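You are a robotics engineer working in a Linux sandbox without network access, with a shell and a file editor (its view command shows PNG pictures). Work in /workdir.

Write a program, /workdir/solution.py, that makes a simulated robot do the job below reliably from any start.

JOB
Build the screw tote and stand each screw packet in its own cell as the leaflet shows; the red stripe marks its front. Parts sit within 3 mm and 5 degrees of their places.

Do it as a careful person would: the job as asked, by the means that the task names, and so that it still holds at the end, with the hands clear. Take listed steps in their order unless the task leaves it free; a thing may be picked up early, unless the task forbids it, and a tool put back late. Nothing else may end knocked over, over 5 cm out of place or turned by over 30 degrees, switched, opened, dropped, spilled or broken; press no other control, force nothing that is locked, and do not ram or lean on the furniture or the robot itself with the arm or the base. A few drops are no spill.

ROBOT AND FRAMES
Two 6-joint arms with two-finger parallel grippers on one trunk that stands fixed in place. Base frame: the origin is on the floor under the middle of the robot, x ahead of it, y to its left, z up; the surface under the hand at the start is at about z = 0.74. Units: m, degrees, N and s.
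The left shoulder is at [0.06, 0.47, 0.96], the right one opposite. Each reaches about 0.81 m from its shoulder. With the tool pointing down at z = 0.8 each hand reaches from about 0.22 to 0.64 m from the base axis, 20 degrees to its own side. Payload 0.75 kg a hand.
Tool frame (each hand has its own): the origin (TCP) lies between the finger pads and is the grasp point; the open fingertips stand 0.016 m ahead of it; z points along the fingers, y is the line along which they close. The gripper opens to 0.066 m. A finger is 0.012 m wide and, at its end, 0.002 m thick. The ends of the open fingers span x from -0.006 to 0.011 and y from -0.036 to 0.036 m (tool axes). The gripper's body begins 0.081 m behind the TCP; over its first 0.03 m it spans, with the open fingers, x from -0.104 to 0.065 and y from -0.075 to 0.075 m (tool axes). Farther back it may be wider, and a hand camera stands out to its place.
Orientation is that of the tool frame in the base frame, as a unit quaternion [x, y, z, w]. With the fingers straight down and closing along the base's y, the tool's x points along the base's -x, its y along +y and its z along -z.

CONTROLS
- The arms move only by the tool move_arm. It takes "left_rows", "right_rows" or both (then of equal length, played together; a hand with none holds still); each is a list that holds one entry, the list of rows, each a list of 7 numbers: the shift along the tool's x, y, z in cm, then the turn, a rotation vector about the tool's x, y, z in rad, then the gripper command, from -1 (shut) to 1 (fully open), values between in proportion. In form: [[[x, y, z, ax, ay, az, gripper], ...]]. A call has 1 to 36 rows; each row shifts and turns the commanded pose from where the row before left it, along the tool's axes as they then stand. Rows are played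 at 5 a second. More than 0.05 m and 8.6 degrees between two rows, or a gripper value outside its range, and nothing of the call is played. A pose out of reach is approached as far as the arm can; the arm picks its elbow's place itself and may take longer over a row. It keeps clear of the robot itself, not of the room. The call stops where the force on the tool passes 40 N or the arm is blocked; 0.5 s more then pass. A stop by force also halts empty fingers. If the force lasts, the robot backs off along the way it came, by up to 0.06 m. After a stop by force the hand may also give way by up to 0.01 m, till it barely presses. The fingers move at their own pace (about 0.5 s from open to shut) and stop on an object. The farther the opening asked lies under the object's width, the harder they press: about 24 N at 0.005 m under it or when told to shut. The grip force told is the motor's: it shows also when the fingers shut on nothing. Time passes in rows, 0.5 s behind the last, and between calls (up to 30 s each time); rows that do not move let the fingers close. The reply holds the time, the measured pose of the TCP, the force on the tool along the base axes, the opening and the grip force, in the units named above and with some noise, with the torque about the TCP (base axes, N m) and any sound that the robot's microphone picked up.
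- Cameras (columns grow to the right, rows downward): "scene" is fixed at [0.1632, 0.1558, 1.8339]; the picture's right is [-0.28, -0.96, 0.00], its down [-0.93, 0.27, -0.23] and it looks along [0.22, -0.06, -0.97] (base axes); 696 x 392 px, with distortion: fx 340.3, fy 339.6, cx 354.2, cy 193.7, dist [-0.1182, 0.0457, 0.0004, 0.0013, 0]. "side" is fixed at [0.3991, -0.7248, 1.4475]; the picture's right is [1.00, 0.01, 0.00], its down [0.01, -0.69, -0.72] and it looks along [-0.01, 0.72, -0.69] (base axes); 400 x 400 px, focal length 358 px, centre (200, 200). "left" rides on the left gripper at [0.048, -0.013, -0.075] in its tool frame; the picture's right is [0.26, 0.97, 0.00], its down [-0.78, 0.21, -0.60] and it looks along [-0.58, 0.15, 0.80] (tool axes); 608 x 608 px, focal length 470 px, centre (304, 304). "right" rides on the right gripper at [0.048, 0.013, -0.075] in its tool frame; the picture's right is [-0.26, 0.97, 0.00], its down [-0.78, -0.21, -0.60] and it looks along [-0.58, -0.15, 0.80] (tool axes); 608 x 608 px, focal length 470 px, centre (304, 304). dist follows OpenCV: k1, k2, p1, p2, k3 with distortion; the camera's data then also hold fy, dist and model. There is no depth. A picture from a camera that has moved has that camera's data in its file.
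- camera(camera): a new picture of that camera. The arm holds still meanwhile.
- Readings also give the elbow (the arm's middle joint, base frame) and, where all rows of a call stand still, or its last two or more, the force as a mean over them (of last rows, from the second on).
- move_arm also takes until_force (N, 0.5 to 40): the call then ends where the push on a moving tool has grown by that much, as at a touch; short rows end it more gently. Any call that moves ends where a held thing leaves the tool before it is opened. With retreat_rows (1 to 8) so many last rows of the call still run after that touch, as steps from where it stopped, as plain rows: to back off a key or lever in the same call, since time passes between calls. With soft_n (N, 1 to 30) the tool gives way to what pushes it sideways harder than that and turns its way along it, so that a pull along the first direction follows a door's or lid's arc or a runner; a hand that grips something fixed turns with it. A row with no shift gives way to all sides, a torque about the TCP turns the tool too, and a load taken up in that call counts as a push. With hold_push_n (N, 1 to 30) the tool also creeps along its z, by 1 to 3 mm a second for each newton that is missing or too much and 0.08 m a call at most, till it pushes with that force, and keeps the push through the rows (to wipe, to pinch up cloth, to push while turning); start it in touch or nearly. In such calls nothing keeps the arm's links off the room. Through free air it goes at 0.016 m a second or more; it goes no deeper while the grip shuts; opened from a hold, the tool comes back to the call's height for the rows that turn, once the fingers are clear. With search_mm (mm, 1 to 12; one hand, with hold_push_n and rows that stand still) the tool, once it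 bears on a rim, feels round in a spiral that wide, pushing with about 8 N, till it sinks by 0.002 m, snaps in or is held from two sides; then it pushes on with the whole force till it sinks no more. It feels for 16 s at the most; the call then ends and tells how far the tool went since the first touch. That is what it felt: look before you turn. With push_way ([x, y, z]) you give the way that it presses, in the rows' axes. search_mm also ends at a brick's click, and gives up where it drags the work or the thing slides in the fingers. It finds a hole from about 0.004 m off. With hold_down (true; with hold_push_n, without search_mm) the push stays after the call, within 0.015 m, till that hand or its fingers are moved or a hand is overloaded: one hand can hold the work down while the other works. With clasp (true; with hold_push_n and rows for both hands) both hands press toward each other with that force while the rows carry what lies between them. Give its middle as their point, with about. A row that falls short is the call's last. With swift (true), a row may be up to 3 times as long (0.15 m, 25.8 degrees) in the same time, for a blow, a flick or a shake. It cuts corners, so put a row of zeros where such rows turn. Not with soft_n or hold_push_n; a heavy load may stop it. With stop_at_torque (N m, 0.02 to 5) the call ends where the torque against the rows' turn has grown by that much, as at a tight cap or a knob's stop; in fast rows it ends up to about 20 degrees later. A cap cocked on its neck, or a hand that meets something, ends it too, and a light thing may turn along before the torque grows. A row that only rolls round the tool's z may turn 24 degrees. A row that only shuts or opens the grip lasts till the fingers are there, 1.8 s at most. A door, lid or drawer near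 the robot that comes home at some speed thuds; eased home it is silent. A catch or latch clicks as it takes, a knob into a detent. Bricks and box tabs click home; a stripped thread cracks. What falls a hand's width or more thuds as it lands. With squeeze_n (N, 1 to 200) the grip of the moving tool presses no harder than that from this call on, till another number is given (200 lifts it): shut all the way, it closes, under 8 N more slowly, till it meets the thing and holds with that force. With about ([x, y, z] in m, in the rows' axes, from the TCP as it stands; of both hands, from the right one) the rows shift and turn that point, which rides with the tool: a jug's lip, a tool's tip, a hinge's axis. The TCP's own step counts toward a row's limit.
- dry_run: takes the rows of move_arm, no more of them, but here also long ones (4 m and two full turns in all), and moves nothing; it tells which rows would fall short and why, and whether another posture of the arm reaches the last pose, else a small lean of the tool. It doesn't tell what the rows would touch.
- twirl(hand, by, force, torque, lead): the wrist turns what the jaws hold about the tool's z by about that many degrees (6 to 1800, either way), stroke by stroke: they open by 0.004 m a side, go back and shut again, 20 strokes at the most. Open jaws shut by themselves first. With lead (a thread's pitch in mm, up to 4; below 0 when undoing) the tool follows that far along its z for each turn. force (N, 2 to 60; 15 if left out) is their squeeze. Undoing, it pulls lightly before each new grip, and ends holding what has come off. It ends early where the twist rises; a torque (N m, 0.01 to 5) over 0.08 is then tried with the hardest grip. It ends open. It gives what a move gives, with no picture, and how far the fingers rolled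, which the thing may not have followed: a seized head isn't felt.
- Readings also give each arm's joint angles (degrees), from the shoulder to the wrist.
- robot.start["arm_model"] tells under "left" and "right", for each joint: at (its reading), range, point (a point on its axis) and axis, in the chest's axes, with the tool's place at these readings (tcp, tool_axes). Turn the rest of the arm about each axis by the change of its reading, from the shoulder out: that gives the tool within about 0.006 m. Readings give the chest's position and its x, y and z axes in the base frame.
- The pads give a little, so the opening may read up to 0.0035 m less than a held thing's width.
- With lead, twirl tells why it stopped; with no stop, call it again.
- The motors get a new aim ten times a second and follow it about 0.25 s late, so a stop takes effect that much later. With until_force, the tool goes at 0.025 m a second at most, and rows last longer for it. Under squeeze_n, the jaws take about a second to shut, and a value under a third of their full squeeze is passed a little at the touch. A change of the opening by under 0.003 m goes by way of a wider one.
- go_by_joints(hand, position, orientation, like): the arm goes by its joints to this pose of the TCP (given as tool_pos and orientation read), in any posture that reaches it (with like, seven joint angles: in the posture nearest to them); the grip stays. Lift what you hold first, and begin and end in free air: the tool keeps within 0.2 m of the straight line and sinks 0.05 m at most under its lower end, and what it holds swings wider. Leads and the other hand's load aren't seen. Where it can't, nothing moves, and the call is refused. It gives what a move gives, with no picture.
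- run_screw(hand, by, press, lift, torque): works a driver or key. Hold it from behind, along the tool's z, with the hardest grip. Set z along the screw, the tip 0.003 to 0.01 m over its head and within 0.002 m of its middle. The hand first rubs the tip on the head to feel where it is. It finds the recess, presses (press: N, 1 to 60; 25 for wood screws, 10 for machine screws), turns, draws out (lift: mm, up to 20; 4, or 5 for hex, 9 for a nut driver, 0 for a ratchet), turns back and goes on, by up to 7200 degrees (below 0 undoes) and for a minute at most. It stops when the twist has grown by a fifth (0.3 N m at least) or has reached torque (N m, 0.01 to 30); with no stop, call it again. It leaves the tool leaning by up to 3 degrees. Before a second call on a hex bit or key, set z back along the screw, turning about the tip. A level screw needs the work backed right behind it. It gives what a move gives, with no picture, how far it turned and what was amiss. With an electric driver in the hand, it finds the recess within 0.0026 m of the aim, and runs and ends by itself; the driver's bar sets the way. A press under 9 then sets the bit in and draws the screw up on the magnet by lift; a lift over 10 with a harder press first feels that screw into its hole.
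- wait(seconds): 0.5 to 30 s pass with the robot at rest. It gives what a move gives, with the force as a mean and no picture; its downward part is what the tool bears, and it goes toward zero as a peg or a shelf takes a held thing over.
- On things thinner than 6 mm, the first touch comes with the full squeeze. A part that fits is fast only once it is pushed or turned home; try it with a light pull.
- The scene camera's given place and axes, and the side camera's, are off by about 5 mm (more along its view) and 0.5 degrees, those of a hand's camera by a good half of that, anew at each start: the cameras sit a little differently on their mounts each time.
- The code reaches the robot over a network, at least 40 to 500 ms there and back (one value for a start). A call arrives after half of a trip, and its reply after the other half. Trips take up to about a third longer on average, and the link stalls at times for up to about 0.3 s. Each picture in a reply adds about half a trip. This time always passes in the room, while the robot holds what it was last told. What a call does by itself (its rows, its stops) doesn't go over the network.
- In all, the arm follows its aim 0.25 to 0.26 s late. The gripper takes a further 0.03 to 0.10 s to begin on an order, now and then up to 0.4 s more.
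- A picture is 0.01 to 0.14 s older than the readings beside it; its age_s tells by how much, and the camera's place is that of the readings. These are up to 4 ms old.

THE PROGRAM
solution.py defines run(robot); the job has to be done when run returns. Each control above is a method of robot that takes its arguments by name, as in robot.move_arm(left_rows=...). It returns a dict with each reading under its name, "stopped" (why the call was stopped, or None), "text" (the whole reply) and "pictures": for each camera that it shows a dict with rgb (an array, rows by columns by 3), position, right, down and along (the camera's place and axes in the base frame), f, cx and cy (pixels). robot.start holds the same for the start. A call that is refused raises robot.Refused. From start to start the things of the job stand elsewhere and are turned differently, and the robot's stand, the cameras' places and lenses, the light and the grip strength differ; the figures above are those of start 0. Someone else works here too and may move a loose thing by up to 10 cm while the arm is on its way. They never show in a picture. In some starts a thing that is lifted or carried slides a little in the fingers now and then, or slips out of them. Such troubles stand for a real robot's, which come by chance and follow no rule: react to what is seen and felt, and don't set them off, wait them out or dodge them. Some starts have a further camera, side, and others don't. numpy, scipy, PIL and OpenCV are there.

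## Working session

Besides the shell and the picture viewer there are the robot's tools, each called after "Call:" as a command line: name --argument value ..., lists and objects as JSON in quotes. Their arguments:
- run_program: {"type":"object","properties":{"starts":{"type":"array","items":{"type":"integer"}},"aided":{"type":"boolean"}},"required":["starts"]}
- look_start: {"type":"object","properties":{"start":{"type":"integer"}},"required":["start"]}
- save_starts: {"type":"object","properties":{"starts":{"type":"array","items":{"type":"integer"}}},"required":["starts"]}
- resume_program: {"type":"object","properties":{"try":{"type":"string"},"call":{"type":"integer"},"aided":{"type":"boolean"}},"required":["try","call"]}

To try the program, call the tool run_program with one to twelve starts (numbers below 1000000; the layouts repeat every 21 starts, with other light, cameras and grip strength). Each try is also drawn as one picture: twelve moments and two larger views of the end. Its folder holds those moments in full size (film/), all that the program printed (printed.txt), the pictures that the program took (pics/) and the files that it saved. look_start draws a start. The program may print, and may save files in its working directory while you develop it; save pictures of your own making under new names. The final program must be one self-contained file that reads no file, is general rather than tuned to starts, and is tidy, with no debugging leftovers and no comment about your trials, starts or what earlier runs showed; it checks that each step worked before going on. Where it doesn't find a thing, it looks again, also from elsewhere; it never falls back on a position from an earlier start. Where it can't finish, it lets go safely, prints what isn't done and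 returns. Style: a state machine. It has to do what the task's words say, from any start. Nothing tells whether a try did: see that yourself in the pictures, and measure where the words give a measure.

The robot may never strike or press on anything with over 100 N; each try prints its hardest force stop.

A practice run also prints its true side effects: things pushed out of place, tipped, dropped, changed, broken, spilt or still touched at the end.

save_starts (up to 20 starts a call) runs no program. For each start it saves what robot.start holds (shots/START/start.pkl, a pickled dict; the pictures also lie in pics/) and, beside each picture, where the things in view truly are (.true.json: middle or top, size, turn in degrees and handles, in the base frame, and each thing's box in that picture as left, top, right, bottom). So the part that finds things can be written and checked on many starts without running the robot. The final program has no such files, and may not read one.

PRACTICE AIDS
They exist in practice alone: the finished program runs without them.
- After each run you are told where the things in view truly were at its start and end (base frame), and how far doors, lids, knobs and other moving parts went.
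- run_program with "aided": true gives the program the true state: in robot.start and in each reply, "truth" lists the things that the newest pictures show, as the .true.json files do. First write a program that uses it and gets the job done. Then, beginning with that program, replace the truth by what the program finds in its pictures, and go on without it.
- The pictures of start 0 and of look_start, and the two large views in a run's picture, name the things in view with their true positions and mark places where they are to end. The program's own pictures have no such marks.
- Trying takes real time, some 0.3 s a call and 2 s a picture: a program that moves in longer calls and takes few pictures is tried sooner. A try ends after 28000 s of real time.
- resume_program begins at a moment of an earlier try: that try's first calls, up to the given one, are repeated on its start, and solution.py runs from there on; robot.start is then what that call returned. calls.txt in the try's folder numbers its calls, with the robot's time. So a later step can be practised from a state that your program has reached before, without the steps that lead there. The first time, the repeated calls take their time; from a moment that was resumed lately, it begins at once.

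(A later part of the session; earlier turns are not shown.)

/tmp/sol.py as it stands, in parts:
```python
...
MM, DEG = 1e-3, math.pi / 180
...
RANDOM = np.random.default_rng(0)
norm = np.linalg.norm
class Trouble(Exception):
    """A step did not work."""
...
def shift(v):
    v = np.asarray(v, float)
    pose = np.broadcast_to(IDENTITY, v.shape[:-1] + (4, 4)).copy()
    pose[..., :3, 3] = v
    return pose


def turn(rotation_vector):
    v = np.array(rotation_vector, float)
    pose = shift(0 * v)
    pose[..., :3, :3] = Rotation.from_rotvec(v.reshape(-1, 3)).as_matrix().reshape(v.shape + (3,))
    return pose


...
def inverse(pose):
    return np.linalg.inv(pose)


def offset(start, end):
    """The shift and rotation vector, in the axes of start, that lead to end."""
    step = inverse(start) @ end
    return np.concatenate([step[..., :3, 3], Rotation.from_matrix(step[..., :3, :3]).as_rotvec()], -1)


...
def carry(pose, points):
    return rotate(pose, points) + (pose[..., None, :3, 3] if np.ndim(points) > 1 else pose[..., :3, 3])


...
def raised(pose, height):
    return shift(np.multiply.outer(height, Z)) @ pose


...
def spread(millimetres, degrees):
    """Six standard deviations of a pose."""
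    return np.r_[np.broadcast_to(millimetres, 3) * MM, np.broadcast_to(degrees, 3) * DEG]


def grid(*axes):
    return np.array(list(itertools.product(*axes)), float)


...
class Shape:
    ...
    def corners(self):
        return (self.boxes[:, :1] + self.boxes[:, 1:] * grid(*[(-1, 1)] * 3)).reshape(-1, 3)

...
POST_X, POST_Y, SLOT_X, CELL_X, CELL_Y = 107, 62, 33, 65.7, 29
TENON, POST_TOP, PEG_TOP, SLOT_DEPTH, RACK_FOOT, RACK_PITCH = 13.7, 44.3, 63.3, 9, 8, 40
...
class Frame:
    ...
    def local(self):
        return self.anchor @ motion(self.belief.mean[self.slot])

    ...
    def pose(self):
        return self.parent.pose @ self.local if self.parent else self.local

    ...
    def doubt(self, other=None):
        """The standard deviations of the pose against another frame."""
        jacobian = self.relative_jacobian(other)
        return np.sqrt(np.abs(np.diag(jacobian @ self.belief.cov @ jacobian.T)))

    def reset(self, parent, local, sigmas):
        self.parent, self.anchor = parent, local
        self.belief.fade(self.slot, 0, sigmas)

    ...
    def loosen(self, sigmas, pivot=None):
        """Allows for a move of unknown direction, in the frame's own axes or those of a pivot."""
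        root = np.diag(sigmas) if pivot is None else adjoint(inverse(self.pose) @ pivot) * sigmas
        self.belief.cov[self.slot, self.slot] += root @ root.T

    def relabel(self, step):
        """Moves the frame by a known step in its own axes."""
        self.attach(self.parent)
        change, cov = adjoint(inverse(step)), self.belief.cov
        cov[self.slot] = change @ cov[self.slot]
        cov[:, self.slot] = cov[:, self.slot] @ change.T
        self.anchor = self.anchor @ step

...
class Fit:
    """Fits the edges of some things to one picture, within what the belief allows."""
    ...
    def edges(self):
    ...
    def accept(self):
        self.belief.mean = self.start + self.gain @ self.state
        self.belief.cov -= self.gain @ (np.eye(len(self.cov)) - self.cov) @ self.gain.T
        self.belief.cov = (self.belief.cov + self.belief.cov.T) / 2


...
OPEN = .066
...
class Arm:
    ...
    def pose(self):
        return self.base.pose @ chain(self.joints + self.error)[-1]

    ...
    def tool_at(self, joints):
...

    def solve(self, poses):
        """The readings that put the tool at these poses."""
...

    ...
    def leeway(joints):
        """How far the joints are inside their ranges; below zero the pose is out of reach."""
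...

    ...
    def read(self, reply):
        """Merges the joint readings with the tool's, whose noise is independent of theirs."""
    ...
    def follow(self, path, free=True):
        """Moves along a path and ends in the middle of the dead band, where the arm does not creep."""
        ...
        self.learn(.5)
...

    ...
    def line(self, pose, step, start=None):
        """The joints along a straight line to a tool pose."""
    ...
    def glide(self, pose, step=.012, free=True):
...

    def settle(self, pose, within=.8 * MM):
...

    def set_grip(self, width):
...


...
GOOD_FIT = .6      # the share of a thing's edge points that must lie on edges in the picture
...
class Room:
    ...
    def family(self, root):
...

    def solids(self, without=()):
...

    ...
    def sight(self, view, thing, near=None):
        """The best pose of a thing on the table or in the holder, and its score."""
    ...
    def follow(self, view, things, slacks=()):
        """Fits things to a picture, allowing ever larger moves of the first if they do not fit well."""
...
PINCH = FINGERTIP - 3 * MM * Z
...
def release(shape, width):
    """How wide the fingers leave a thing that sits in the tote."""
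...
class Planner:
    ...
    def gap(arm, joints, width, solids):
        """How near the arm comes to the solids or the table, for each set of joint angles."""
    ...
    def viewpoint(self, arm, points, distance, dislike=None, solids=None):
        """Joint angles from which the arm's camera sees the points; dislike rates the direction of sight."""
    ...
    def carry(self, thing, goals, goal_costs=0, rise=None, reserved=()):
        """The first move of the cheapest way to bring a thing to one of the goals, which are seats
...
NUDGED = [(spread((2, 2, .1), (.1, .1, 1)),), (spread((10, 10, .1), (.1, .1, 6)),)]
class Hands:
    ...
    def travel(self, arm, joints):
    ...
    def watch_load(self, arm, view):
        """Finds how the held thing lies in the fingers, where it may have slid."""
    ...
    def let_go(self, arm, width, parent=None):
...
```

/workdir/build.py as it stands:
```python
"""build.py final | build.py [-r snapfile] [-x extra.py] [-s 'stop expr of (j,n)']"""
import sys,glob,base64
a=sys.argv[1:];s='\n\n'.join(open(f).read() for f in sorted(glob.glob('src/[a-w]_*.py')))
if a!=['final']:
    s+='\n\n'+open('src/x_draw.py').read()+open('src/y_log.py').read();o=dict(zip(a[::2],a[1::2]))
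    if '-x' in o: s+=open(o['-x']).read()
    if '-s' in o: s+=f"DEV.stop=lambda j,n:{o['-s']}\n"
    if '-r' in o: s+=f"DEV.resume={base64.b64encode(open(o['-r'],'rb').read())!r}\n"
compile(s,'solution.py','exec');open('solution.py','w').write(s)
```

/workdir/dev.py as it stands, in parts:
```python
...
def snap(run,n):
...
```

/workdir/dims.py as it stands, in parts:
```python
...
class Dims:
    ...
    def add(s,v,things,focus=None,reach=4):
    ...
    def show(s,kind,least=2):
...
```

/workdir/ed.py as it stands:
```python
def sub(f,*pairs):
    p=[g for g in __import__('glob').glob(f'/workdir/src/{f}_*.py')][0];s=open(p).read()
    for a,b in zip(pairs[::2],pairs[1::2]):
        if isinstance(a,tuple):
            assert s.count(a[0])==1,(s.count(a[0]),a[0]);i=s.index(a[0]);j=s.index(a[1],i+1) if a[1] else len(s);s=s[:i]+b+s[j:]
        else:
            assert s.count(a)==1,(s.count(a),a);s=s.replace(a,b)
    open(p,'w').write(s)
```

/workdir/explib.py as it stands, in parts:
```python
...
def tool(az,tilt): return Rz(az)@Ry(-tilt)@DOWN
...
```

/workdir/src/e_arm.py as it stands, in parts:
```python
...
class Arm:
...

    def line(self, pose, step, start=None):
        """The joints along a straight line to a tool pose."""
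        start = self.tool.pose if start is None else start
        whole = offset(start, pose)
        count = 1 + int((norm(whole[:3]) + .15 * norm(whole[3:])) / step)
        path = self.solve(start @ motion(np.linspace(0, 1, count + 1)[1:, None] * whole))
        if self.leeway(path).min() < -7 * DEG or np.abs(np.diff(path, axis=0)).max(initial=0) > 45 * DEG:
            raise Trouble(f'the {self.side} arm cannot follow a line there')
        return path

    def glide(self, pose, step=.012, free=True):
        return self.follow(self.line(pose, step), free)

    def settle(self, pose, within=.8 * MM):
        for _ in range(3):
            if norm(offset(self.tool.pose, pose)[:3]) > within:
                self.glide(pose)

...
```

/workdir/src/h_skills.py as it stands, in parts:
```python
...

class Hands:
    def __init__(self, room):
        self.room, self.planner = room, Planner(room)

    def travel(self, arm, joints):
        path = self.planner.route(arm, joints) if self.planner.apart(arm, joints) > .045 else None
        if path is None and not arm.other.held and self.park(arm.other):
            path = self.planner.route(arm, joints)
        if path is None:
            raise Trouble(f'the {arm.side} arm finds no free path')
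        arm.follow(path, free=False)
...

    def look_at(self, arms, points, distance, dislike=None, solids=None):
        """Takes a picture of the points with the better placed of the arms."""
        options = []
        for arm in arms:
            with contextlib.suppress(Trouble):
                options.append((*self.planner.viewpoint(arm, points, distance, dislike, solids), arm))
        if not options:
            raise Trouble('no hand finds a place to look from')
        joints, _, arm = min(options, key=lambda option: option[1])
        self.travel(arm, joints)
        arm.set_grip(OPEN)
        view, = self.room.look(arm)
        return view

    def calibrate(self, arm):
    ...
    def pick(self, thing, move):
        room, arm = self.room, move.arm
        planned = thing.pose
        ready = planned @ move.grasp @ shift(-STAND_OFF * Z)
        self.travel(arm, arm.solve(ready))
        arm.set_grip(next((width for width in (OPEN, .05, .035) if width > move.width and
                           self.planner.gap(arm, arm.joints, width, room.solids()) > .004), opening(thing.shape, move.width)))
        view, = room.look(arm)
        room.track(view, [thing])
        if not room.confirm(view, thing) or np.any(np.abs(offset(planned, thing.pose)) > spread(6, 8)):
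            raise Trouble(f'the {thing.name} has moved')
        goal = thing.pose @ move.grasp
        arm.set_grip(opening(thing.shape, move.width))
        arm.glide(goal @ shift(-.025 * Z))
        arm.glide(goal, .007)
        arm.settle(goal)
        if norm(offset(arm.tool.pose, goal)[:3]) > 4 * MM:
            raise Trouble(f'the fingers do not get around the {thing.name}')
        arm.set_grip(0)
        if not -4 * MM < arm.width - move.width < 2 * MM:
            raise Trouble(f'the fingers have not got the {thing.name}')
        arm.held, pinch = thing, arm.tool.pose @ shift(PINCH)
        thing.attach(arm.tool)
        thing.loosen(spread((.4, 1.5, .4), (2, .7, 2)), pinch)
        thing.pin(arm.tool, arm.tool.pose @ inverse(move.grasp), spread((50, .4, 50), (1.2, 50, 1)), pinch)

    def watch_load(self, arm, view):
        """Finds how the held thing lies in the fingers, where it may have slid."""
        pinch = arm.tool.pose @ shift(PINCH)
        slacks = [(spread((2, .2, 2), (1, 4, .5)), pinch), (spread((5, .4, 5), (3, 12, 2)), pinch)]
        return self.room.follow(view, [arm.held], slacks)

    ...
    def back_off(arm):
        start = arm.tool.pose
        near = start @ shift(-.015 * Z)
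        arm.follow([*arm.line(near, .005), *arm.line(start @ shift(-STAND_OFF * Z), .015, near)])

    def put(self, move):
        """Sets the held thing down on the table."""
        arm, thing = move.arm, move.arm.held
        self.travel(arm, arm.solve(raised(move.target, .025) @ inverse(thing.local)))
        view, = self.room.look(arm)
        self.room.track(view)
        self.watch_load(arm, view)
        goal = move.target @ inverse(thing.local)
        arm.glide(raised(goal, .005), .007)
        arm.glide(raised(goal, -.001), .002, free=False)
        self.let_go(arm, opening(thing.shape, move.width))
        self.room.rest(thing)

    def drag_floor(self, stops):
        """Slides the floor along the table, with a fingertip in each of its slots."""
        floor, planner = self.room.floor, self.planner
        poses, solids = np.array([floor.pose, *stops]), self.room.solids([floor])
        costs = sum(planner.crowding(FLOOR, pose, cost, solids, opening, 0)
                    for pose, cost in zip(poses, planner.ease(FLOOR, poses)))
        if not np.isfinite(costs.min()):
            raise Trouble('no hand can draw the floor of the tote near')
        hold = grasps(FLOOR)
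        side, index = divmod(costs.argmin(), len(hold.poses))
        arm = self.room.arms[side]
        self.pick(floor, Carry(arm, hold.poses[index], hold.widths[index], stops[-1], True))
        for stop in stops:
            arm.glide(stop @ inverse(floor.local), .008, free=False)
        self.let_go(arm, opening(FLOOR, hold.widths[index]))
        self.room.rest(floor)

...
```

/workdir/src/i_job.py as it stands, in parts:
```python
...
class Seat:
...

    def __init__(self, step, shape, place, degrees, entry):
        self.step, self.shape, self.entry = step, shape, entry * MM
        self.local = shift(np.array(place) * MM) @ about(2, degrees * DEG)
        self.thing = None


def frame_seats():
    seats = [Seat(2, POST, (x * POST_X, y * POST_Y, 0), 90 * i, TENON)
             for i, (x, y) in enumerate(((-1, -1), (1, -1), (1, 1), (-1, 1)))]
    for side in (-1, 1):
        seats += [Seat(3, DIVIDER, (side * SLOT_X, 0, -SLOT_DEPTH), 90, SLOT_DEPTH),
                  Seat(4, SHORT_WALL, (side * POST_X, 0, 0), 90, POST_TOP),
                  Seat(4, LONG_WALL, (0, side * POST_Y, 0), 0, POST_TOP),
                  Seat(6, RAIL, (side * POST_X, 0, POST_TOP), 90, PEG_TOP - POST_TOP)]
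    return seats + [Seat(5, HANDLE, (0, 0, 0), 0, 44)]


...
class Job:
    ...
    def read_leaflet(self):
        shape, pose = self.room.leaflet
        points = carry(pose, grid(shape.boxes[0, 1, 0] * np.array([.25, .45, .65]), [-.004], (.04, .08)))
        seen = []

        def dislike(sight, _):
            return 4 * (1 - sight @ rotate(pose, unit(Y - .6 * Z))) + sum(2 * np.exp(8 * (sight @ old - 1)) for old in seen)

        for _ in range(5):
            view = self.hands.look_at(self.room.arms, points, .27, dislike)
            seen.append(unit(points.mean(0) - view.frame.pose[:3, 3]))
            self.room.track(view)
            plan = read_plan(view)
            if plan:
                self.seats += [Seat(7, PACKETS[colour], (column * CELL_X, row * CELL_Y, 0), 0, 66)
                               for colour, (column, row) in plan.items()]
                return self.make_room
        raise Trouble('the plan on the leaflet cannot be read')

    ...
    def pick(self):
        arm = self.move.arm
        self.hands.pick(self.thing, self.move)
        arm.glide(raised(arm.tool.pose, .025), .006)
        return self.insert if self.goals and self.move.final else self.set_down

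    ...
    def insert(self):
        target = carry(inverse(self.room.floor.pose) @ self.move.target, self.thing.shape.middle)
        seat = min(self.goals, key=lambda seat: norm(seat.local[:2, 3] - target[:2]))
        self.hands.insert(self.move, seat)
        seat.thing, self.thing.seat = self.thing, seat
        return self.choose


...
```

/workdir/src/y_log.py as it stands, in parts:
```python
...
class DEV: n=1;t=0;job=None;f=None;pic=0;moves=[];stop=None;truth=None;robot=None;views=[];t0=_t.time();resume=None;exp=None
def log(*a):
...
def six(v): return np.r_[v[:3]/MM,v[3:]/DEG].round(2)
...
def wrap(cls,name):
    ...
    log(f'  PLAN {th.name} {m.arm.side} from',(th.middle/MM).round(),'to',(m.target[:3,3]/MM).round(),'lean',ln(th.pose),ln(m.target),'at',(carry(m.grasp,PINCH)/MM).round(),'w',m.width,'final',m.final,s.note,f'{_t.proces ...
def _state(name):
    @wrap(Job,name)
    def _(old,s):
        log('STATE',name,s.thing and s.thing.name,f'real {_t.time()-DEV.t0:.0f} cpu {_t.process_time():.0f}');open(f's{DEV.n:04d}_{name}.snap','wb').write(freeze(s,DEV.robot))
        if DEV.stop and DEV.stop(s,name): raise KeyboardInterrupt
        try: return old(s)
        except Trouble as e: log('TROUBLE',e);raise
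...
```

View /workdir/v/m.png

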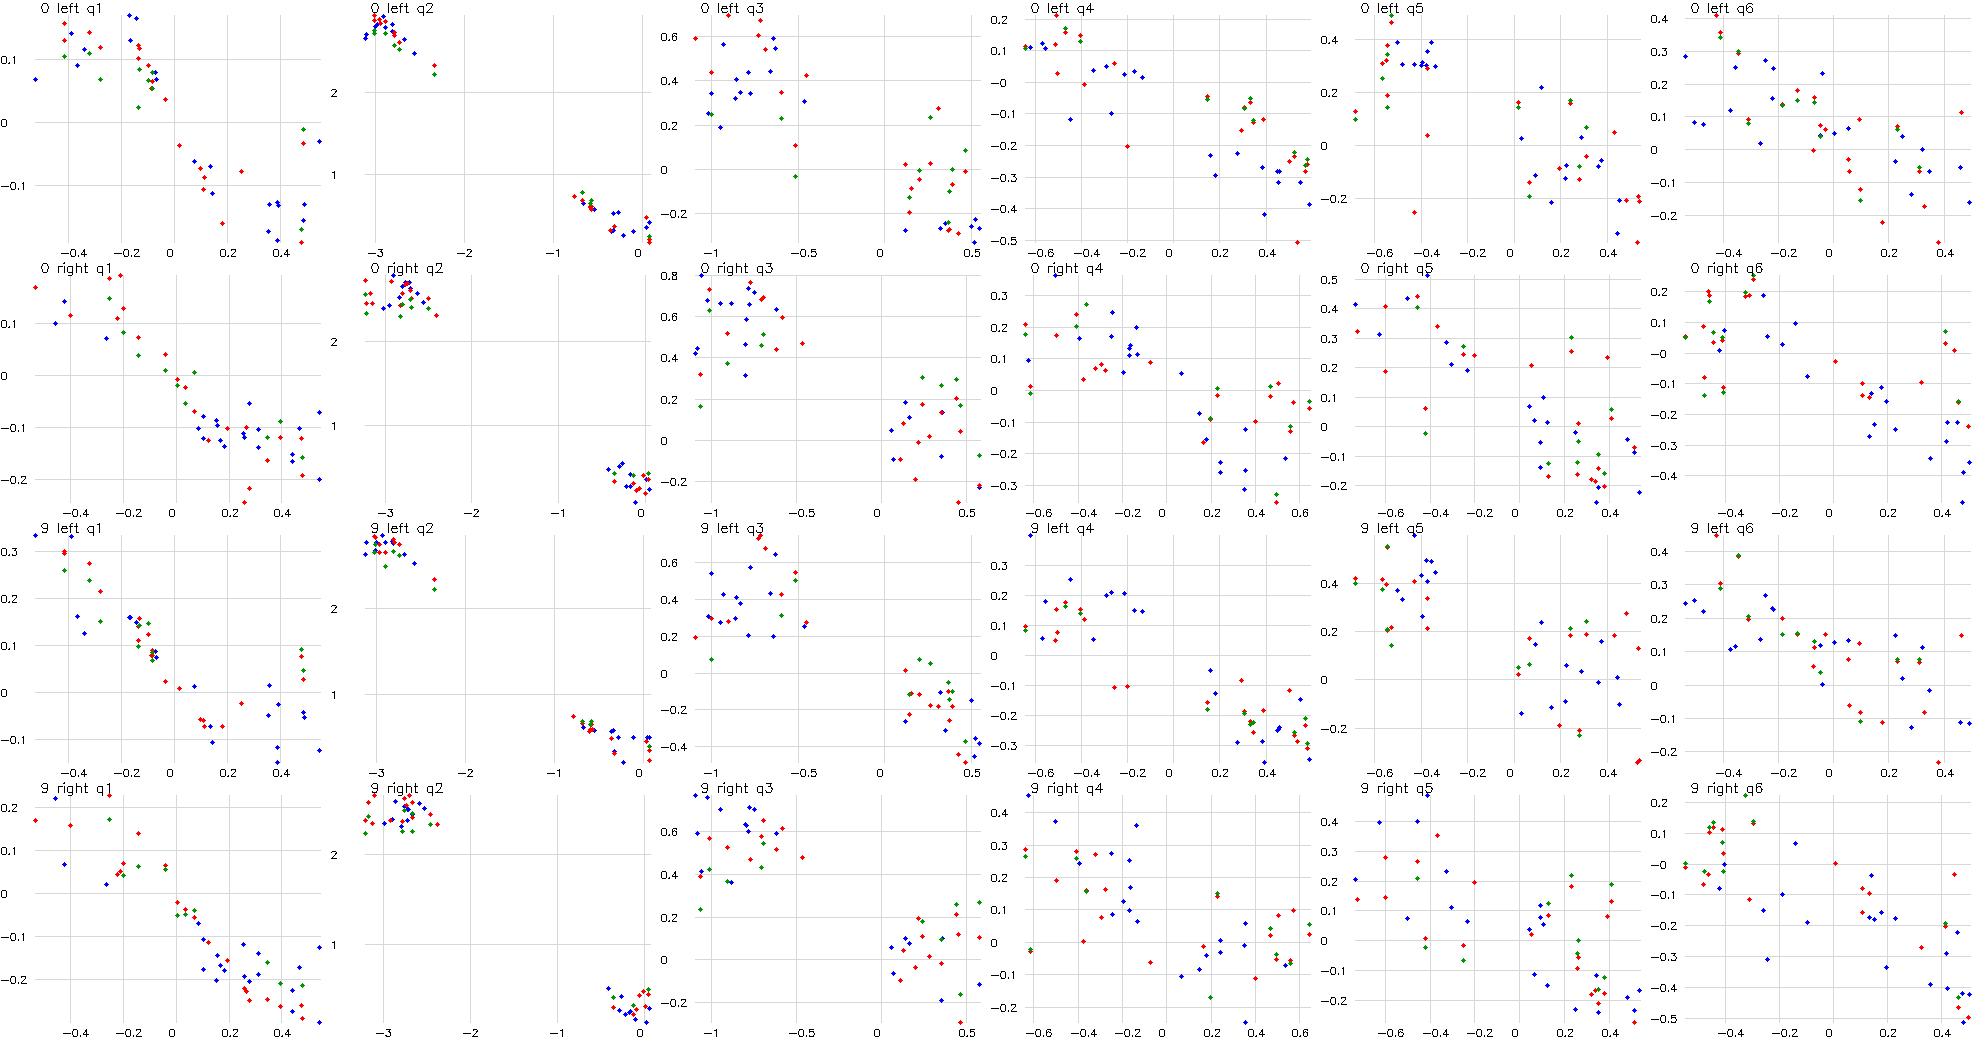

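```bash
cd /workdir
cat > x1.py <<'E'
def insert(self, move, seat):
    room, arm = self.room, move.arm
    thing, floor = arm.held, room.floor
    sym=min(thing.shape.symmetries,key=lambda s:norm(offset(floor.pose@seat.local@s,move.target)))
    thing.relabel(inverse(sym))
    pivot=np.array([-7,-7,-TENON])*MM
    def tool_for(h,lat=(0,0),tilt=0): return floor.pose @ seat.local@shift(np.r_[lat,h]*MM+seat.entry*Z+pivot)@turn(np.array([1,-1,0])*tilt*DEG)@shift(-pivot) @ inverse(thing.local)
    def err(): return six(offset(floor.pose@seat.local@shift(seat.entry*Z+pivot),thing.pose@shift(pivot)))
    def look(tag,*arms):
        for v in room.look(*arms):
            room.follow(v,room.family(floor),NUDGED)
            self.watch_load(arm,v)
        log('  ERR',tag,err())
    def through(keys,step=.0015):
        path=[];at=arm.tool.pose
        for k in keys: path+=list(arm.line(k,step,at));at=k
        arm.follow(path,False)
    self.travel(arm, arm.solve(tool_for(15)))
    look('',arm)
    arm.claims=[arm.solve(tool_for(-14))]
    low=thing.shape.edges[:,0];low=low[low[:,2]<low[:,2].min()+.004]
    pts=carry(raised(floor.pose@seat.local,seat.entry+.001),low)
    j,c=self.planner.viewpoint(arm.other,pts,.14+thing.shape.size,lambda s,p:8*(s[:,2]+.6)**2,room.solids([thing]))
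    self.travel(arm.other,j);arm.other.set_grip(OPEN);arm.claims=[]
    look('',arm.other)
    for m,o in [('A',(1,0)),('A',(0,-1)),('A',(-1.5,0)),('A',(0,2)),('B',(0,0)),('B',(1,1)),('B',(-1,1)),('B',(1,-1)),('B',(-1,-1)),('C',(1,1)),('C',(-1,1)),('C',(0,-1.5))]:
        o=np.array(o,float);tag=f'{m}{o}'
        if m=='B':
            arm.glide(tool_for(2,o+2,6),.004);look(tag+'hover',arm)
            through([tool_for(-3,o+2,6),tool_for(-6,o-3.5,6),tool_for(-8,o,0)])
        else:
            arm.glide(tool_for(2,o),.003);look(tag+'hover',arm)
            if m=='A': through([tool_for(-6,o)])
            else:
                through([tool_for(-1,o)]);t=DEV.t
                r=room.robot.move_arm(**{arm.side+'_rows':[[[0]*6+[-1]]*3]},hold_push_n=3,search_mm=3);arm.read(r);arm.command=None
                log('  SEARCH',DEV.t-t,[l for l in r['text'].split('\n') if not l.startswith(('left','right','chest'))])
        look(tag+'after',arm)
        through([raised(arm.tool.pose,.003-err()[2]*MM)],.003)
    raise KeyboardInterrupt
Hands.insert=insert
E
python3 build.py -r runs/015_start0/s0012_insert.snap -x x1.py; head -14 runs/015_start0/calls.txt | tail -4;  sed -n 108,114p runs/015_start0/calls.txt
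```

```text
11 37.3 s camera
12 44.6 s move_arm
13 45.0 s camera
14 50.8 s move_arm
108 270.4 s move_arm
109 271.9 s move_arm
110 273.2 s move_arm
111 275.7 s move_arm
112 280.8 s move_arm
113 284.1 s move_arm
114 284.5 s camera
```

Call:
resume_program --try "015_start0" --call 111

```text
start 0: the program ran to its end; ended at 463 s after 74 calls; force stops 0; side effects: tt block was pushed out of place; tt post2 is still touched; picture: runs/019_start0/film.png
truly, at the start (base frame, m): tote floor middle [0.514, 0.067, 0.749], turned -91.0 degrees; grooved corner post middle [0.297, 0.346, 0.778], turned -127.0 degrees; grooved corner post middle [0.374, -0.128, 0.778], turned -45.0 degrees; grooved corner post middle [0.506, -0.138, 0.778], turned -160.0 degrees; grooved corner post middle [0.446, -0.192, 0.778], turned -165.0 degrees; long side board middle [0.378, 0.306, 0.77], turned -62.0 degrees; short end board middle [0.449, 0.343, 0.77], turned -62.0 degrees; notched divider middle [0.519, 0.381, 0.774], turned -62.0 degrees; cap rail middle [0.264, 0.212, 0.748], turned -92.0 degrees; long side board middle [0.413, 0.324, 0.77], turned -62.0 degrees; short end board middle [0.484, 0.362, 0.77], turned -62.0 degrees; notched divider middle [0.555, 0.399, 0.774], turned -62.0 degrees; cap rail middle [0.28, -0.015, 0.748], turned -99.0 degrees; handle board middle [0.59, 0.418, 0.806], turned -62.0 degrees; red screw packet middle [0.603, -0.125, 0.773], turned -74.0 degrees; yellow screw packet middle [0.409, -0.382, 0.773], turned 177.0 degrees
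truly, at the end (base frame, m): tote floor middle [0.324, 0.013, 0.749], turned -89.0 degrees; grooved corner post middle [0.297, 0.346, 0.778], turned -127.0 degrees; grooved corner post middle [0.383, -0.258, 0.778], turned 179.0 degrees; grooved corner post middle [0.263, -0.096, 0.8], turned -179.0 degrees; grooved corner post middle [0.446, -0.192, 0.778], turned -165.0 degrees; long side board middle [0.378, 0.306, 0.77], turned -62.0 degrees; short end board middle [0.449, 0.343, 0.77], turned -62.0 degrees; notched divider middle [0.519, 0.381, 0.774], turned -62.0 degrees; cap rail middle [0.364, 0.479, 0.748], turned 180.0 degrees; long side board middle [0.413, 0.324, 0.77], turned -62.0 degrees; short end board middle [0.484, 0.362, 0.77], turned -62.0 degrees; notched divider middle [0.555, 0.399, 0.774], turned -62.0 degrees; cap rail middle [0.503, -0.359, 0.748], turned 90.0 degrees; handle board middle [0.59, 0.418, 0.806], turned -62.0 degrees; red screw packet middle [0.603, -0.125, 0.773], turned -74.0 degrees; yellow screw packet middle [0.409, -0.382, 0.773], turned 177.0 degrees
```

```bash
cd /workdir && grep "ERR\|SEARCH\|CRASH\|REPLY\|END" runs/019_start0/log.txt | cut -c1-400
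```

```text
[4 284]   ERR  [ 1.22  0.92 16.33 -0.2  -0.38  0.74]
[7 291]   ERR  [ 1.22  0.67 16.98 -0.12 -0.45  0.68]
[9 295]   ERR A[1. 0.]hover [ 0.93  1.28  1.56 -0.29  0.12  0.1 ]
[11 298]   ERR A[1. 0.]after [ 1.33  2.    0.57 -1.01  0.93  0.02]
[14 302]   ERR A[ 0. -1.]hover [-1.12 -0.7   0.93 -0.04  0.14  0.29]
[16 305]   ERR A[ 0. -1.]after [-0.43 -0.22 -5.26  0.04  0.13 -0.06]
[19 310]   ERR A[-1.5  0. ]hover [-1.32 -1.34  1.84 -0.13 -0.04 -0.2 ]
[21 313]   ERR A[-1.5  0. ]after [-0.46  1.47 -0.87  0.35 -0.24 -0.08]
[24 317]   ERR A[0. 2.]hover [-0.53  2.65  4.15 -1.07  0.35 -0.08]
[26 321]   ERR A[0. 2.]after [-0.08  3.89  0.79 -2.4   0.33 -0.21]
[29 326]   ERR B[0. 0.]hover [ 2.5   3.07  1.94  6.19 -6.28 -0.26]
[32 336]   ERR B[0. 0.]after [-0.31  0.39 -8.23  0.11  0.1   0.02]
[35 341]   ERR B[1. 1.]hover [ 3.88  4.45  2.99  6.24 -6.06  0.19]
[38 351]   ERR B[1. 1.]after [-0.04  0.57 -8.89 -0.01  0.2  -0.09]
[41 357]   ERR B[-1.  1.]hover [ 1.95  3.06  1.98  6.03 -6.08 -0.24]
[43 366]   ERR B[-1.  1.]after [-0.92  0.64 -8.18  0.01 -0.01  0.02]
[46 372]   ERR B[ 1. -1.]hover [ 2.72  0.95  1.99  6.09 -5.96 -0.21]
[48 380]   ERR B[ 1. -1.]after [-0.35 -0.07 -8.3  -0.02 -0.    0.13]
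[51 386]   ERR B[-1. -1.]hover [ 0.55  0.76  1.32  5.92 -5.98 -0.09]
[53 395]   ERR B[-1. -1.]after [-0.55  0.24 -7.88  0.21 -0.03  0.23]
[56 399]   ERR C[1. 1.]hover [ 1.78  2.68  1.93  0.31 -0.05  0.44]
[58 421] REPLY {'the right tool went since the first touch': [0.0065, -0.0011, -0.0006]}
[58 421]   SEARCH 18.69999999999999 ['time_s: 420.7', 'the right tool went since the first touch: [0.0065, -0.0011, -0.0006]']
[59 421]   ERR C[1. 1.]after [ 9.06  8.25 -0.01  5.79 -0.97  0.03]
[63 427]   ERR C[-1.  1.]hover [-0.06 -0.61  1.5  -0.1   0.03 -0.02]
[65 438] REPLY {'stopped': 'stopped in row 3 (right hand): it sank and bears again, or is held from two sides; the commanded pose is now the measured one', 'the right tool went since the first touch': [-0.001, -0.0009, -0.0136], 'stopped in row 3 (right hand)': 'it sank and bears again, or is held from two sides; the commanded pose is now the measured one'}
[65 438]   SEARCH 8.199999999999989 ['time_s: 438.0', 'the right tool went since the first touch: [-0.001, -0.0009, -0.0136]', 'stopped in row 3 (right hand): it sank and bears again, or is held from two sides; the commanded pose is now the measured one']
[66 438]   ERR C[-1.  1.]after [ -0.6    0.13 -13.52  -0.48   0.04   0.08]
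[70 444]   ERR C[ 0.  -1.5]hover [-0.59 -1.78  1.83  0.04  0.01  0.3 ]
[72 459] REPLY {'stopped': 'stopped in row 3 (right hand): it sank and bears again, or is held from two sides; the commanded pose is now the measured one', 'the right tool went since the first touch': [-0.0026, -0.0016, -0.0138], 'stopped in row 3 (right hand)': 'it sank and bears again, or is held from two sides; the commanded pose is now the measured one'}
[72 459]   SEARCH 12.199999999999989 ['time_s: 459.0', 'the right tool went since the first touch: [-0.0026, -0.0016, -0.0138]', 'stopped in row 3 (right hand): it sank and bears again, or is held from two sides; the commanded pose is now the measured one']
[73 459]   ERR C[ 0.  -1.5]after [ -0.37  -0.09 -13.53   0.92   0.11   0.29]
[75 463] END real 251
```

```bash
cd /workdir
cat dims.py; python3 - <<'E'
from ed import sub
sub('e',("    def glide(self","    def settle"),'''    def glide(self, *poses, step=.012, free=True):
        starts = [self.tool.pose, *poses]
        return self.follow(np.concatenate([self.line(end, step, start) for start, end in zip(starts, poses)]), free)

''',
("    def line(self","        whole = offset(start"),'''    def line(self, pose, step, start):
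        """The joints along a straight line to a tool pose."""
''',"+ .15 * norm(whole[3:])","+ .1 * norm(whole[3:])")
sub('h',"arm.glide(goal, .007)","arm.glide(goal, step=.007)","arm.line(near, .005)","arm.line(near, .005, start)",
"arm.glide(raised(goal, .005), .007)","arm.glide(raised(goal, .005), step=.007)","raised(goal, -.001), .002,","raised(goal, -.001), step=.002,",
"inverse(floor.local), .008,","inverse(floor.local), step=.008,",
"""        slacks = [(spread((2, .2, 2)""","""        arm.held.loosen(spread((.3, .1, .3), (.4, .4, .2)), pinch)
        slacks = [(spread((2, .2, 2)""",
("    def insert(self",None),'''
class Insertion:
    """Brings the held thing into its seat. The arms are less exact than the fits are tight, so the
    part is tilted, dipped into the opening with one edge, slid against the rim and righted."""

    def __init__(self, hands, move, seat):
        self.hands, self.room, self.planner, self.floor = hands, hands.room, hands.planner, hands.room.floor
        self.arm, self.thing, self.width, self.seat = move.arm, move.arm.held, move.width, seat
        self.watchers = [self.arm]
        self.thing.relabel(inverse(min(seat.shape.symmetries, key=lambda s: norm(offset(self.place @ s, move.target)))))

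    @property
    def place(self):
        return self.floor.pose @ self.seat.local

    @property
    def error(self):
        return offset(self.place, self.thing.pose)

    def tool_for(self, height, aside=(0, 0), way=(0, 0)):
        pivot = np.r_[-self.seat.lead * way, self.seat.shape.corners[:, 2].min()]
        tilt = turn(self.seat.tilt * np.cross(Z, np.sign(pivot)))
        return self.place @ shift(np.r_[aside, height] + pivot) @ tilt @ shift(-pivot) @ inverse(self.thing.local)

    def look(self, *arms):
        """Whether the floor and the held thing are both found."""
        floor = load = False
        for view in self.room.look(*arms):
            floor |= self.room.follow(view, self.room.family(self.floor), NUDGED).quality > GOOD_FIT
            load |= self.hands.watch_load(self.arm, view).quality > GOOD_FIT
        return floor and load

    def call_watcher(self):
        arm, shape = self.arm, self.seat.shape
        points = shape.edges[:, 0]
        points = carry(raised(self.place, self.seat.entry + .003), points[points[:, 2] < points[:, 2].min() + .02][::3])
        arm.claims = arm.solve(np.array([self.tool_for(0), self.tool_for(self.seat.entry, way=self.ways()[0])]))
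        try:
            self.hands.aim([arm.other], points, .12 + 1.2 * shape.size, solids=self.room.solids([self.thing]),
                           dislike=lambda sight, _: 8 * (sight[:, 2] + .6) ** 2 + 2 * (sight @ self.place[:3, 0]) ** 2)
        finally:
            arm.claims = []
        self.watchers = [arm.other, arm]

    def ways(self):
        """The directions in which the part can be tilted, the best first."""
        ways = np.unique(grid((-1, 1), (-1, 1)) * (self.seat.lead != 0), axis=0)
        joints = self.arm.solve(np.array([self.tool_for(self.seat.entry - .003, way=way) for way in ways]))
        gaps = self.planner.gap(self.arm, joints, self.width, self.room.solids([self.thing]))
        merit = np.minimum(gaps / .005, 1) + np.minimum(self.arm.leeway(joints) / (15 * DEG), 1)
        return ways[np.argsort(self.arm.tool_at(joints)[:, 2, 2] - merit)]

    def approach(self):
        arm = self.arm
        self.hands.travel(arm, arm.solve(self.tool_for(self.seat.entry + .018)))
        self.thing.loosen(spread((1, 0, 1), (0, 1, 0)), arm.tool.pose @ shift(PINCH))
        if not self.look(arm) or self.thing.doubt(self.floor)[:2].max() > .4 * MM:
            self.call_watcher()
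            if not self.look(arm.other):
                raise Trouble(f'the {self.thing.name} is not seen over the tote')

    def enter(self, way):
        arm, entry = self.arm, self.seat.entry
        arm.glide(self.tool_for(entry + .006, 2.2 * MM * way, way), step=.006)
        arm.settle(self.tool_for(entry + .003, 2.2 * MM * way, way))
        arm.glide(self.tool_for(entry - .003, 2.2 * MM * way, way), self.tool_for(entry - .006, -4 * MM * way, way),
                  self.tool_for(entry - .008), step=.0018, free=False)
        self.look(*self.watchers)
        error = self.error
        return error[2] + abs(error[4]) * self.seat.shape.corners[:, 0].max() < entry - .003

    def lower(self):
        """Pushes the part down its guides, and pecks where it sticks."""
        stuck = False
        for _ in range(20):
            height, aside = self.error[2], RANDOM.normal(size=2) * .5 * MM * stuck
            goal = max(height - (.007 if stuck else .012), -.003)
            self.arm.glide(*[self.tool_for(height + .002, aside)] * stuck, self.tool_for(goal, aside), step=.003, free=False)
            stuck = bool(self.error[2] > goal + .003)
            if goal < -.002 and self.error[2] < 1.5 * MM:
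                return True
        return False

    def run(self):
        self.approach()
        for attempt in range(4):
            ways = self.ways()
            if self.enter(ways[attempt // 2 % len(ways)]) and self.lower():
                self.look(*self.watchers)
                if np.all(np.abs(self.error) < spread(2, (4, 1.5, 3))):
                    self.hands.let_go(self.arm, release(self.seat.shape, self.width), self.floor)
                    return
            self.arm.glide(raised(self.arm.tool.pose, self.seat.entry + .008 - self.error[2]), step=.004, free=False)
            if len(self.watchers) == 1:
                self.call_watcher()
            self.look(*self.watchers)
        raise Trouble(f'the {self.thing.name} does not go in')
''',
("    def look_at","        options = []"),'''    def aim(self, arms, points, distance, dislike=None, solids=None):
        """Points the camera of the better placed of the arms at the points."""
''',
"""        view, = self.room.look(arm)
        return view
""","""        return arm

    def look_at(self, *aim):
        return self.room.look(self.aim(*aim))[0]
""")
sub('i',"def __init__(self, step, shape, place, degrees, entry):","def __init__(self, step, shape, place, degrees, entry, lead=(0, 3), tilt=8):",
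"        self.local = shift(np.array(place)","        self.lead, self.tilt = np.array(lead) * MM, tilt * DEG\n        self.local = shift(np.array(place)",
"90 * i, TENON)","90 * i, TENON, (7, 7), 6)","PEG_TOP - POST_TOP)]","PEG_TOP - POST_TOP, (0, -4.6))]","row * CELL_Y, 0), 0, 66)","row * CELL_Y, 0), 0, 62, (0, 0))",
"raised(arm.tool.pose, .025), .006)","raised(arm.tool.pose, .025), step=.006)",
"""        self.hands.insert(self.move, seat)
        seat.thing, self.thing.seat = self.thing, seat
""","""        insertion = Insertion(self.hands, self.move, seat)
        insertion.run()
        self.thing.reset(self.room.floor, seat.local, spread((.5, .5, .3), 1))
        for view in self.room.look(*insertion.watchers):
            self.room.follow(view, self.room.family(self.room.floor), NUDGED)
        seat.thing, self.thing.seat = self.thing, seat
""")
sub('y',"def _state(name):","""@wrap(Insertion,'look')
def _(old,s,*a):
    r=old(s,*a);log('  ERR',s.thing.name,r,six(s.error),'sd',six(s.thing.doubt(s.floor)));return r
def _state(name):""",
"        if DEV.stop and","""        if name=='choose' and s.thing and s.thing.seat: log('  SEATED',s.thing.name,six(offset(s.thing.seat.local,s.thing.local)))
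        if DEV.stop and""")
E
python3 build.py -r runs/012_start0/s0101_choose.snap
```

```text
from dev import *
class Dims:
    def __init__(s): s.rows={}
    def add(s,v,things,focus=None,reach=4):
        so=Solids.of(things)
        for t in focus or things:
            ch=v.visible(t.shape,t.pose,so)
            if len(ch)<10: continue
            p,n,_,side=v.outline(t.shape,t.pose,ch);u=v.project(p);d,f=v.trace(u,n,reach,.03);L=inverse(v.frame.pose)@t.pose
            J=np.stack([dot(v.project(p+L[:3,k]*MM)-u,n) for k in range(3)],1)
            for g in np.unique(t.shape.segment[ch]):
                m=(t.shape.segment[ch]==g)&f&(p[:,2]<.33)
                if m.sum()>=1+(t.shape.kind!='rail'): s.rows.setdefault((t.shape.kind,g),[t.shape,[]])[1].append([*J[m].mean(0),np.median(d[m]),side[m].mean()])
    def show(s,kind,least=2):
        for (k,g),(sh,r) in sorted(s.rows.items(),key=lambda x:x[0]):
            if k!=kind or len(r)<least: continue
            r=np.array(r);e=sh.edges[sh.segment==g];w=np.ones(len(r))
            if sh.radius[sh.segment==g].any(): print(' peg radius +',np.median(r[:,3]*r[:,4]/norm(r[:,:3],axis=1)).round(2));continue
            for _ in range(4):
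                C=np.linalg.inv(r[:,:3].T*w@r[:,:3]/.09+np.eye(3));x=C@(r[:,:3].T@(w*r[:,3]))/.09;w=1/(1+((r[:,3]-r[:,:3]@x)/.7)**2)
            m=e[:,0].mean(0)*1000
            print(' ',len(r),' '.join('~%.0f'%m[i] if abs(e[0,1,i])>.99 else f'{m[i]:.1f}{x[i]:+.1f}'+('?' if C[i,i]>.3**2 else '') for i in range(3)),end=' |')
        print()
```

Call:
resume_program --try "012_start0" --call 100

```text
start 0: the program ran to its end; ended at 273 s after 9 calls; force stops 0; side effects: tt block was pushed out of place; tt post2 is still touched; picture: runs/020_start0/film.png
truly, at the start (base frame, m): tote floor middle [0.514, 0.067, 0.749], turned -91.0 degrees; grooved corner post middle [0.297, 0.346, 0.778], turned -127.0 degrees; grooved corner post middle [0.374, -0.128, 0.778], turned -45.0 degrees; grooved corner post middle [0.506, -0.138, 0.778], turned -160.0 degrees; grooved corner post middle [0.446, -0.192, 0.778], turned -165.0 degrees; long side board middle [0.378, 0.306, 0.77], turned -62.0 degrees; short end board middle [0.449, 0.343, 0.77], turned -62.0 degrees; notched divider middle [0.519, 0.381, 0.774], turned -62.0 degrees; cap rail middle [0.264, 0.212, 0.748], turned -92.0 degrees; long side board middle [0.413, 0.324, 0.77], turned -62.0 degrees; short end board middle [0.484, 0.362, 0.77], turned -62.0 degrees; notched divider middle [0.555, 0.399, 0.774], turned -62.0 degrees; cap rail middle [0.28, -0.015, 0.748], turned -99.0 degrees; handle board middle [0.59, 0.418, 0.806], turned -62.0 degrees; red screw packet middle [0.603, -0.125, 0.773], turned -74.0 degrees; yellow screw packet middle [0.409, -0.382, 0.773], turned 177.0 degrees
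truly, at the end (base frame, m): tote floor middle [0.324, 0.013, 0.749], turned -90.0 degrees; grooved corner post middle [0.297, 0.346, 0.778], turned -127.0 degrees; grooved corner post middle [0.383, -0.258, 0.778], turned 179.0 degrees; grooved corner post middle [0.506, -0.137, 0.806], turned -161.0 degrees; grooved corner post middle [0.446, -0.192, 0.778], turned -165.0 degrees; long side board middle [0.378, 0.306, 0.77], turned -62.0 degrees; short end board middle [0.449, 0.343, 0.77], turned -62.0 degrees; notched divider middle [0.519, 0.381, 0.774], turned -62.0 degrees; cap rail middle [0.364, 0.479, 0.748], turned 180.0 degrees; long side board middle [0.413, 0.324, 0.77], turned -62.0 degrees; short end board middle [0.484, 0.362, 0.77], turned -62.0 degrees; notched divider middle [0.555, 0.399, 0.774], turned -62.0 degrees; cap rail middle [0.503, -0.359, 0.748], turned 90.0 degrees; handle board middle [0.59, 0.418, 0.806], turned -62.0 degrees; red screw packet middle [0.603, -0.125, 0.773], turned -74.0 degrees; yellow screw packet middle [0.409, -0.382, 0.773], turned 177.0 degrees
CRASH AttributeError("'Seat' object has no attribute 'lead'")
```

```bash
cd /workdir && grep "ERR\|PLAN\|SEATED\|TROUBLE\|CRASH\|REPLY\|END" runs/020_start0/log.txt | cut -c1-250
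```

```text
[1 0]   PLAN post right from [ 503. -139.  779.] to [261. -95. 758.] lean 0 0 at [ 0.  0. 30.] w 0.022 final True (np.float64(0.0), np.int64(0)) 0.3s
[10 272] CRASH AttributeError("'Seat' object has no attribute 'lead'") ['insert:insertion.run()', 'approach:self.hands.travel(arm, arm.solve(self.tool_for(self.seat.entry + .018)))', 'tool_for:pivot = np.r_[-self.seat.lead * way, self.seat.shape.corn
[10 272] END real 22
```

```bash
cd /workdir && python3 - <<'E'
from ed import sub
sub('i',", lead=(0, 3), tilt=8):","):","        self.lead, self.tilt = np.array(lead) * MM, tilt * DEG\n","","TENON, (7, 7), 6)","TENON)",", (0, -4.6))]",")]","62, (0, 0))","62)")
sub('h',"-self.seat.lead * way","-self.lead * way","self.seat.tilt *","self.tilt *","self.seat.lead != 0","self.lead != 0",
"        self.watchers = [self.arm]\n","""        self.watchers = [self.arm]
        *lead, tilt = LEADS.get(seat.shape.kind, (0, 3, 8))
        self.lead, self.tilt = np.array(lead) * MM, tilt * DEG
""","\n\nclass Hands:","""# How far a part's leading edge lies from its middle (mm; below zero for a hole), and its tilt (degrees).
LEADS = {'post': (7, 7, 6), 'rail': (0, -4.6, 8), 'packet': (0, 0, 0)}


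class Hands:""")
E
cat > t_dims.py <<'E'
from dims import *
D=Dims();kinds=sys.argv[1].split(',')
for run in sys.argv[2:]:
    run=glob.glob(f'runs/{run}*')[0]
    for f in sorted(glob.glob(run+'/v*.snap')):
        room,v=snap(run,int(f[-9:-5]))
        if not v.frame.parent: continue
        for t in room.present:
            if t.shape.kind in kinds and t.checked and t.facing_known and norm(t.middle-v.frame.pose[:3,3])<.15+t.shape.size*1.5:
                t.loosen(spread(.5,.5));f=Fit(v,[t],room.present)
                if f.quality>.6 and f.count>30: f.accept();D.add(v,room.present,[t],5)
for k in kinds: print(k);D.show(k)
E
python3 t_dims.py post,rail,packet 012 015 019; python3 build.py -r runs/012_start0/s0101_choose.snap
```

```text
post
  33 ~0 -11.0+0.0 0.0-0.2? |  37 ~0 -11.0+0.1 44.3-0.2 |  35 11.0-0.4 -11.0-0.4? ~22 |  2 11.0-0.0 ~-7 44.3-0.1? |  4 ~8 -3.5-0.1 44.3-0.1 |  7 6.0-0.3 ~0 44.3+0.7 |  4 ~8 3.5+0.1 44.3+0.1 |  2 11.0+0.0 ~7 44.3-0.0? |  2 ~7 11.0-0.1 0.0-0.3? |  3 ~7 11.0-0.0 44.3-0.0 |  2 3.5+0.1 ~8 44.3+0.2? |  2 ~-0 6.0-0.0 44.3-0.1? |  37 -3.5-0.1 ~8 44.3+0.3 |  2 -3.5-0.1? 11.0-0.1? ~22 |  2 ~-7 11.0-0.0 0.0+0.1? |  36 ~-7 11.0-0.0 44.3+0.0 |  3 -11.0+0.0 11.0-0.4 ~22 |  24 -11.0+0.1 ~0 0.0+0.5? |  20 ~0 -7.0-0.0 -13.7+0.1? | peg radius + 0.08
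 peg radius + 0.0

rail
  2 74.0-0.2? ~-0 16.0+0.1? |  4 ~0 11.0-0.0 16.0-0.2? |  2 -74.0+0.0? ~0 16.0-0.1? |  2 -59.3-0.0? -3.7+0.1? 16.0-0.3? |  2 ~-62 -4.6-0.1 16.0-0.1? |  2 -64.7-0.1? -3.7-0.1? 16.0+0.0? |  2 -66.3-0.1? -1.4-0.0? 16.0-0.1? |  2 -66.3+0.2? 1.4-0.1? 16.0+0.3? |  2 -64.7+0.0? 3.7-0.1? 16.0+0.4? |  2 -59.3+0.1? 3.7+0.1? 16.0-0.1? |  2 -57.7+0.1? 1.4+0.0? 16.0+0.0? |  2 -57.7-0.0? -1.4+0.0? 16.0-0.1? |  2 64.7+0.1? -3.7-0.2? 16.0-0.2? |  2 ~62 -4.6-0.1 16.0+0.1? |  2 59.3-0.1? -3.7-0.2? 16.0+0.2? |  2 57.7+0.0? -1.4+0.0? 16.0-0.1? |  2 57.7-0.1? 1.4+0.0? 16.0+0.0? |  2 59.3-0.1? 3.7+0.1? 16.0-0.0? |  2 64.7+0.1? 3.7+0.2? 16.0-0.2? |  2 66.3+0.3? 1.4+0.1? 16.0-0.2? |  2 66.3-0.1? -1.4+0.0? 16.0+0.1? |
packet
```

Call:
resume_program --try "012_start0" --call 100

```text
start 0: the program ran to its end; ended at 1159 s after 432 calls; force stops 0; side effects: tt block was pushed out of place; picture: runs/021_start0/film.png
truly, at the start (base frame, m): tote floor middle [0.514, 0.067, 0.749], turned -91.0 degrees; grooved corner post middle [0.297, 0.346, 0.778], turned -127.0 degrees; grooved corner post middle [0.374, -0.128, 0.778], turned -45.0 degrees; grooved corner post middle [0.506, -0.138, 0.778], turned -160.0 degrees; grooved corner post middle [0.446, -0.192, 0.778], turned -165.0 degrees; long side board middle [0.378, 0.306, 0.77], turned -62.0 degrees; short end board middle [0.449, 0.343, 0.77], turned -62.0 degrees; notched divider middle [0.519, 0.381, 0.774], turned -62.0 degrees; cap rail middle [0.264, 0.212, 0.748], turned -92.0 degrees; long side board middle [0.413, 0.324, 0.77], turned -62.0 degrees; short end board middle [0.484, 0.362, 0.77], turned -62.0 degrees; notched divider middle [0.555, 0.399, 0.774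], turned -62.0 degrees; cap rail middle [0.28, -0.015, 0.748], turned -99.0 degrees; handle board middle [0.59, 0.418, 0.806], turned -62.0 degrees; red screw packet middle [0.603, -0.125, 0.773], turned -74.0 degrees; yellow screw packet middle [0.409, -0.382, 0.773], turned 177.0 degrees
truly, at the end (base frame, m): tote floor middle [0.326, 0.012, 0.749], turned -90.0 degrees; grooved corner post middle [0.39, 0.118, 0.782], turned 0.0 degrees; grooved corner post middle [0.266, 0.119, 0.782], turned 89.0 degrees; grooved corner post middle [0.264, -0.095, 0.782], turned 180.0 degrees; grooved corner post middle [0.388, -0.096, 0.782], turned -91.0 degrees; long side board middle [0.265, 0.011, 0.78], turned 89.0 degrees; short end board middle [0.327, 0.118, 0.78], turned 0.0 degrees; notched divider middle [0.326, 0.045, 0.774], turned 0.0 degrees; cap rail middle [0.327, 0.118, 0.811], turned 179.0 degrees; long side board middle [0.389, 0.01, 0.78], turned -90.0 degrees; short end board middle [0.326, -0.096, 0.78], turned 0.0 degrees; notched divider middle [0.326, -0.021, 0.774], turned 180.0 degrees; cap rail middle [0.326, -0.096, 0.811], turned 180.0 degrees; handle board middle [0.326, 0.011, 0.816], turned 90.0 degrees; red screw packet middle [0.603, -0.125, 0.773], turned -74.0 degrees; yellow screw packet middle [0.409, -0.382, 0.773], turned 177.0 degrees
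CRASH Trouble('no way is found to move the purple packet')
```

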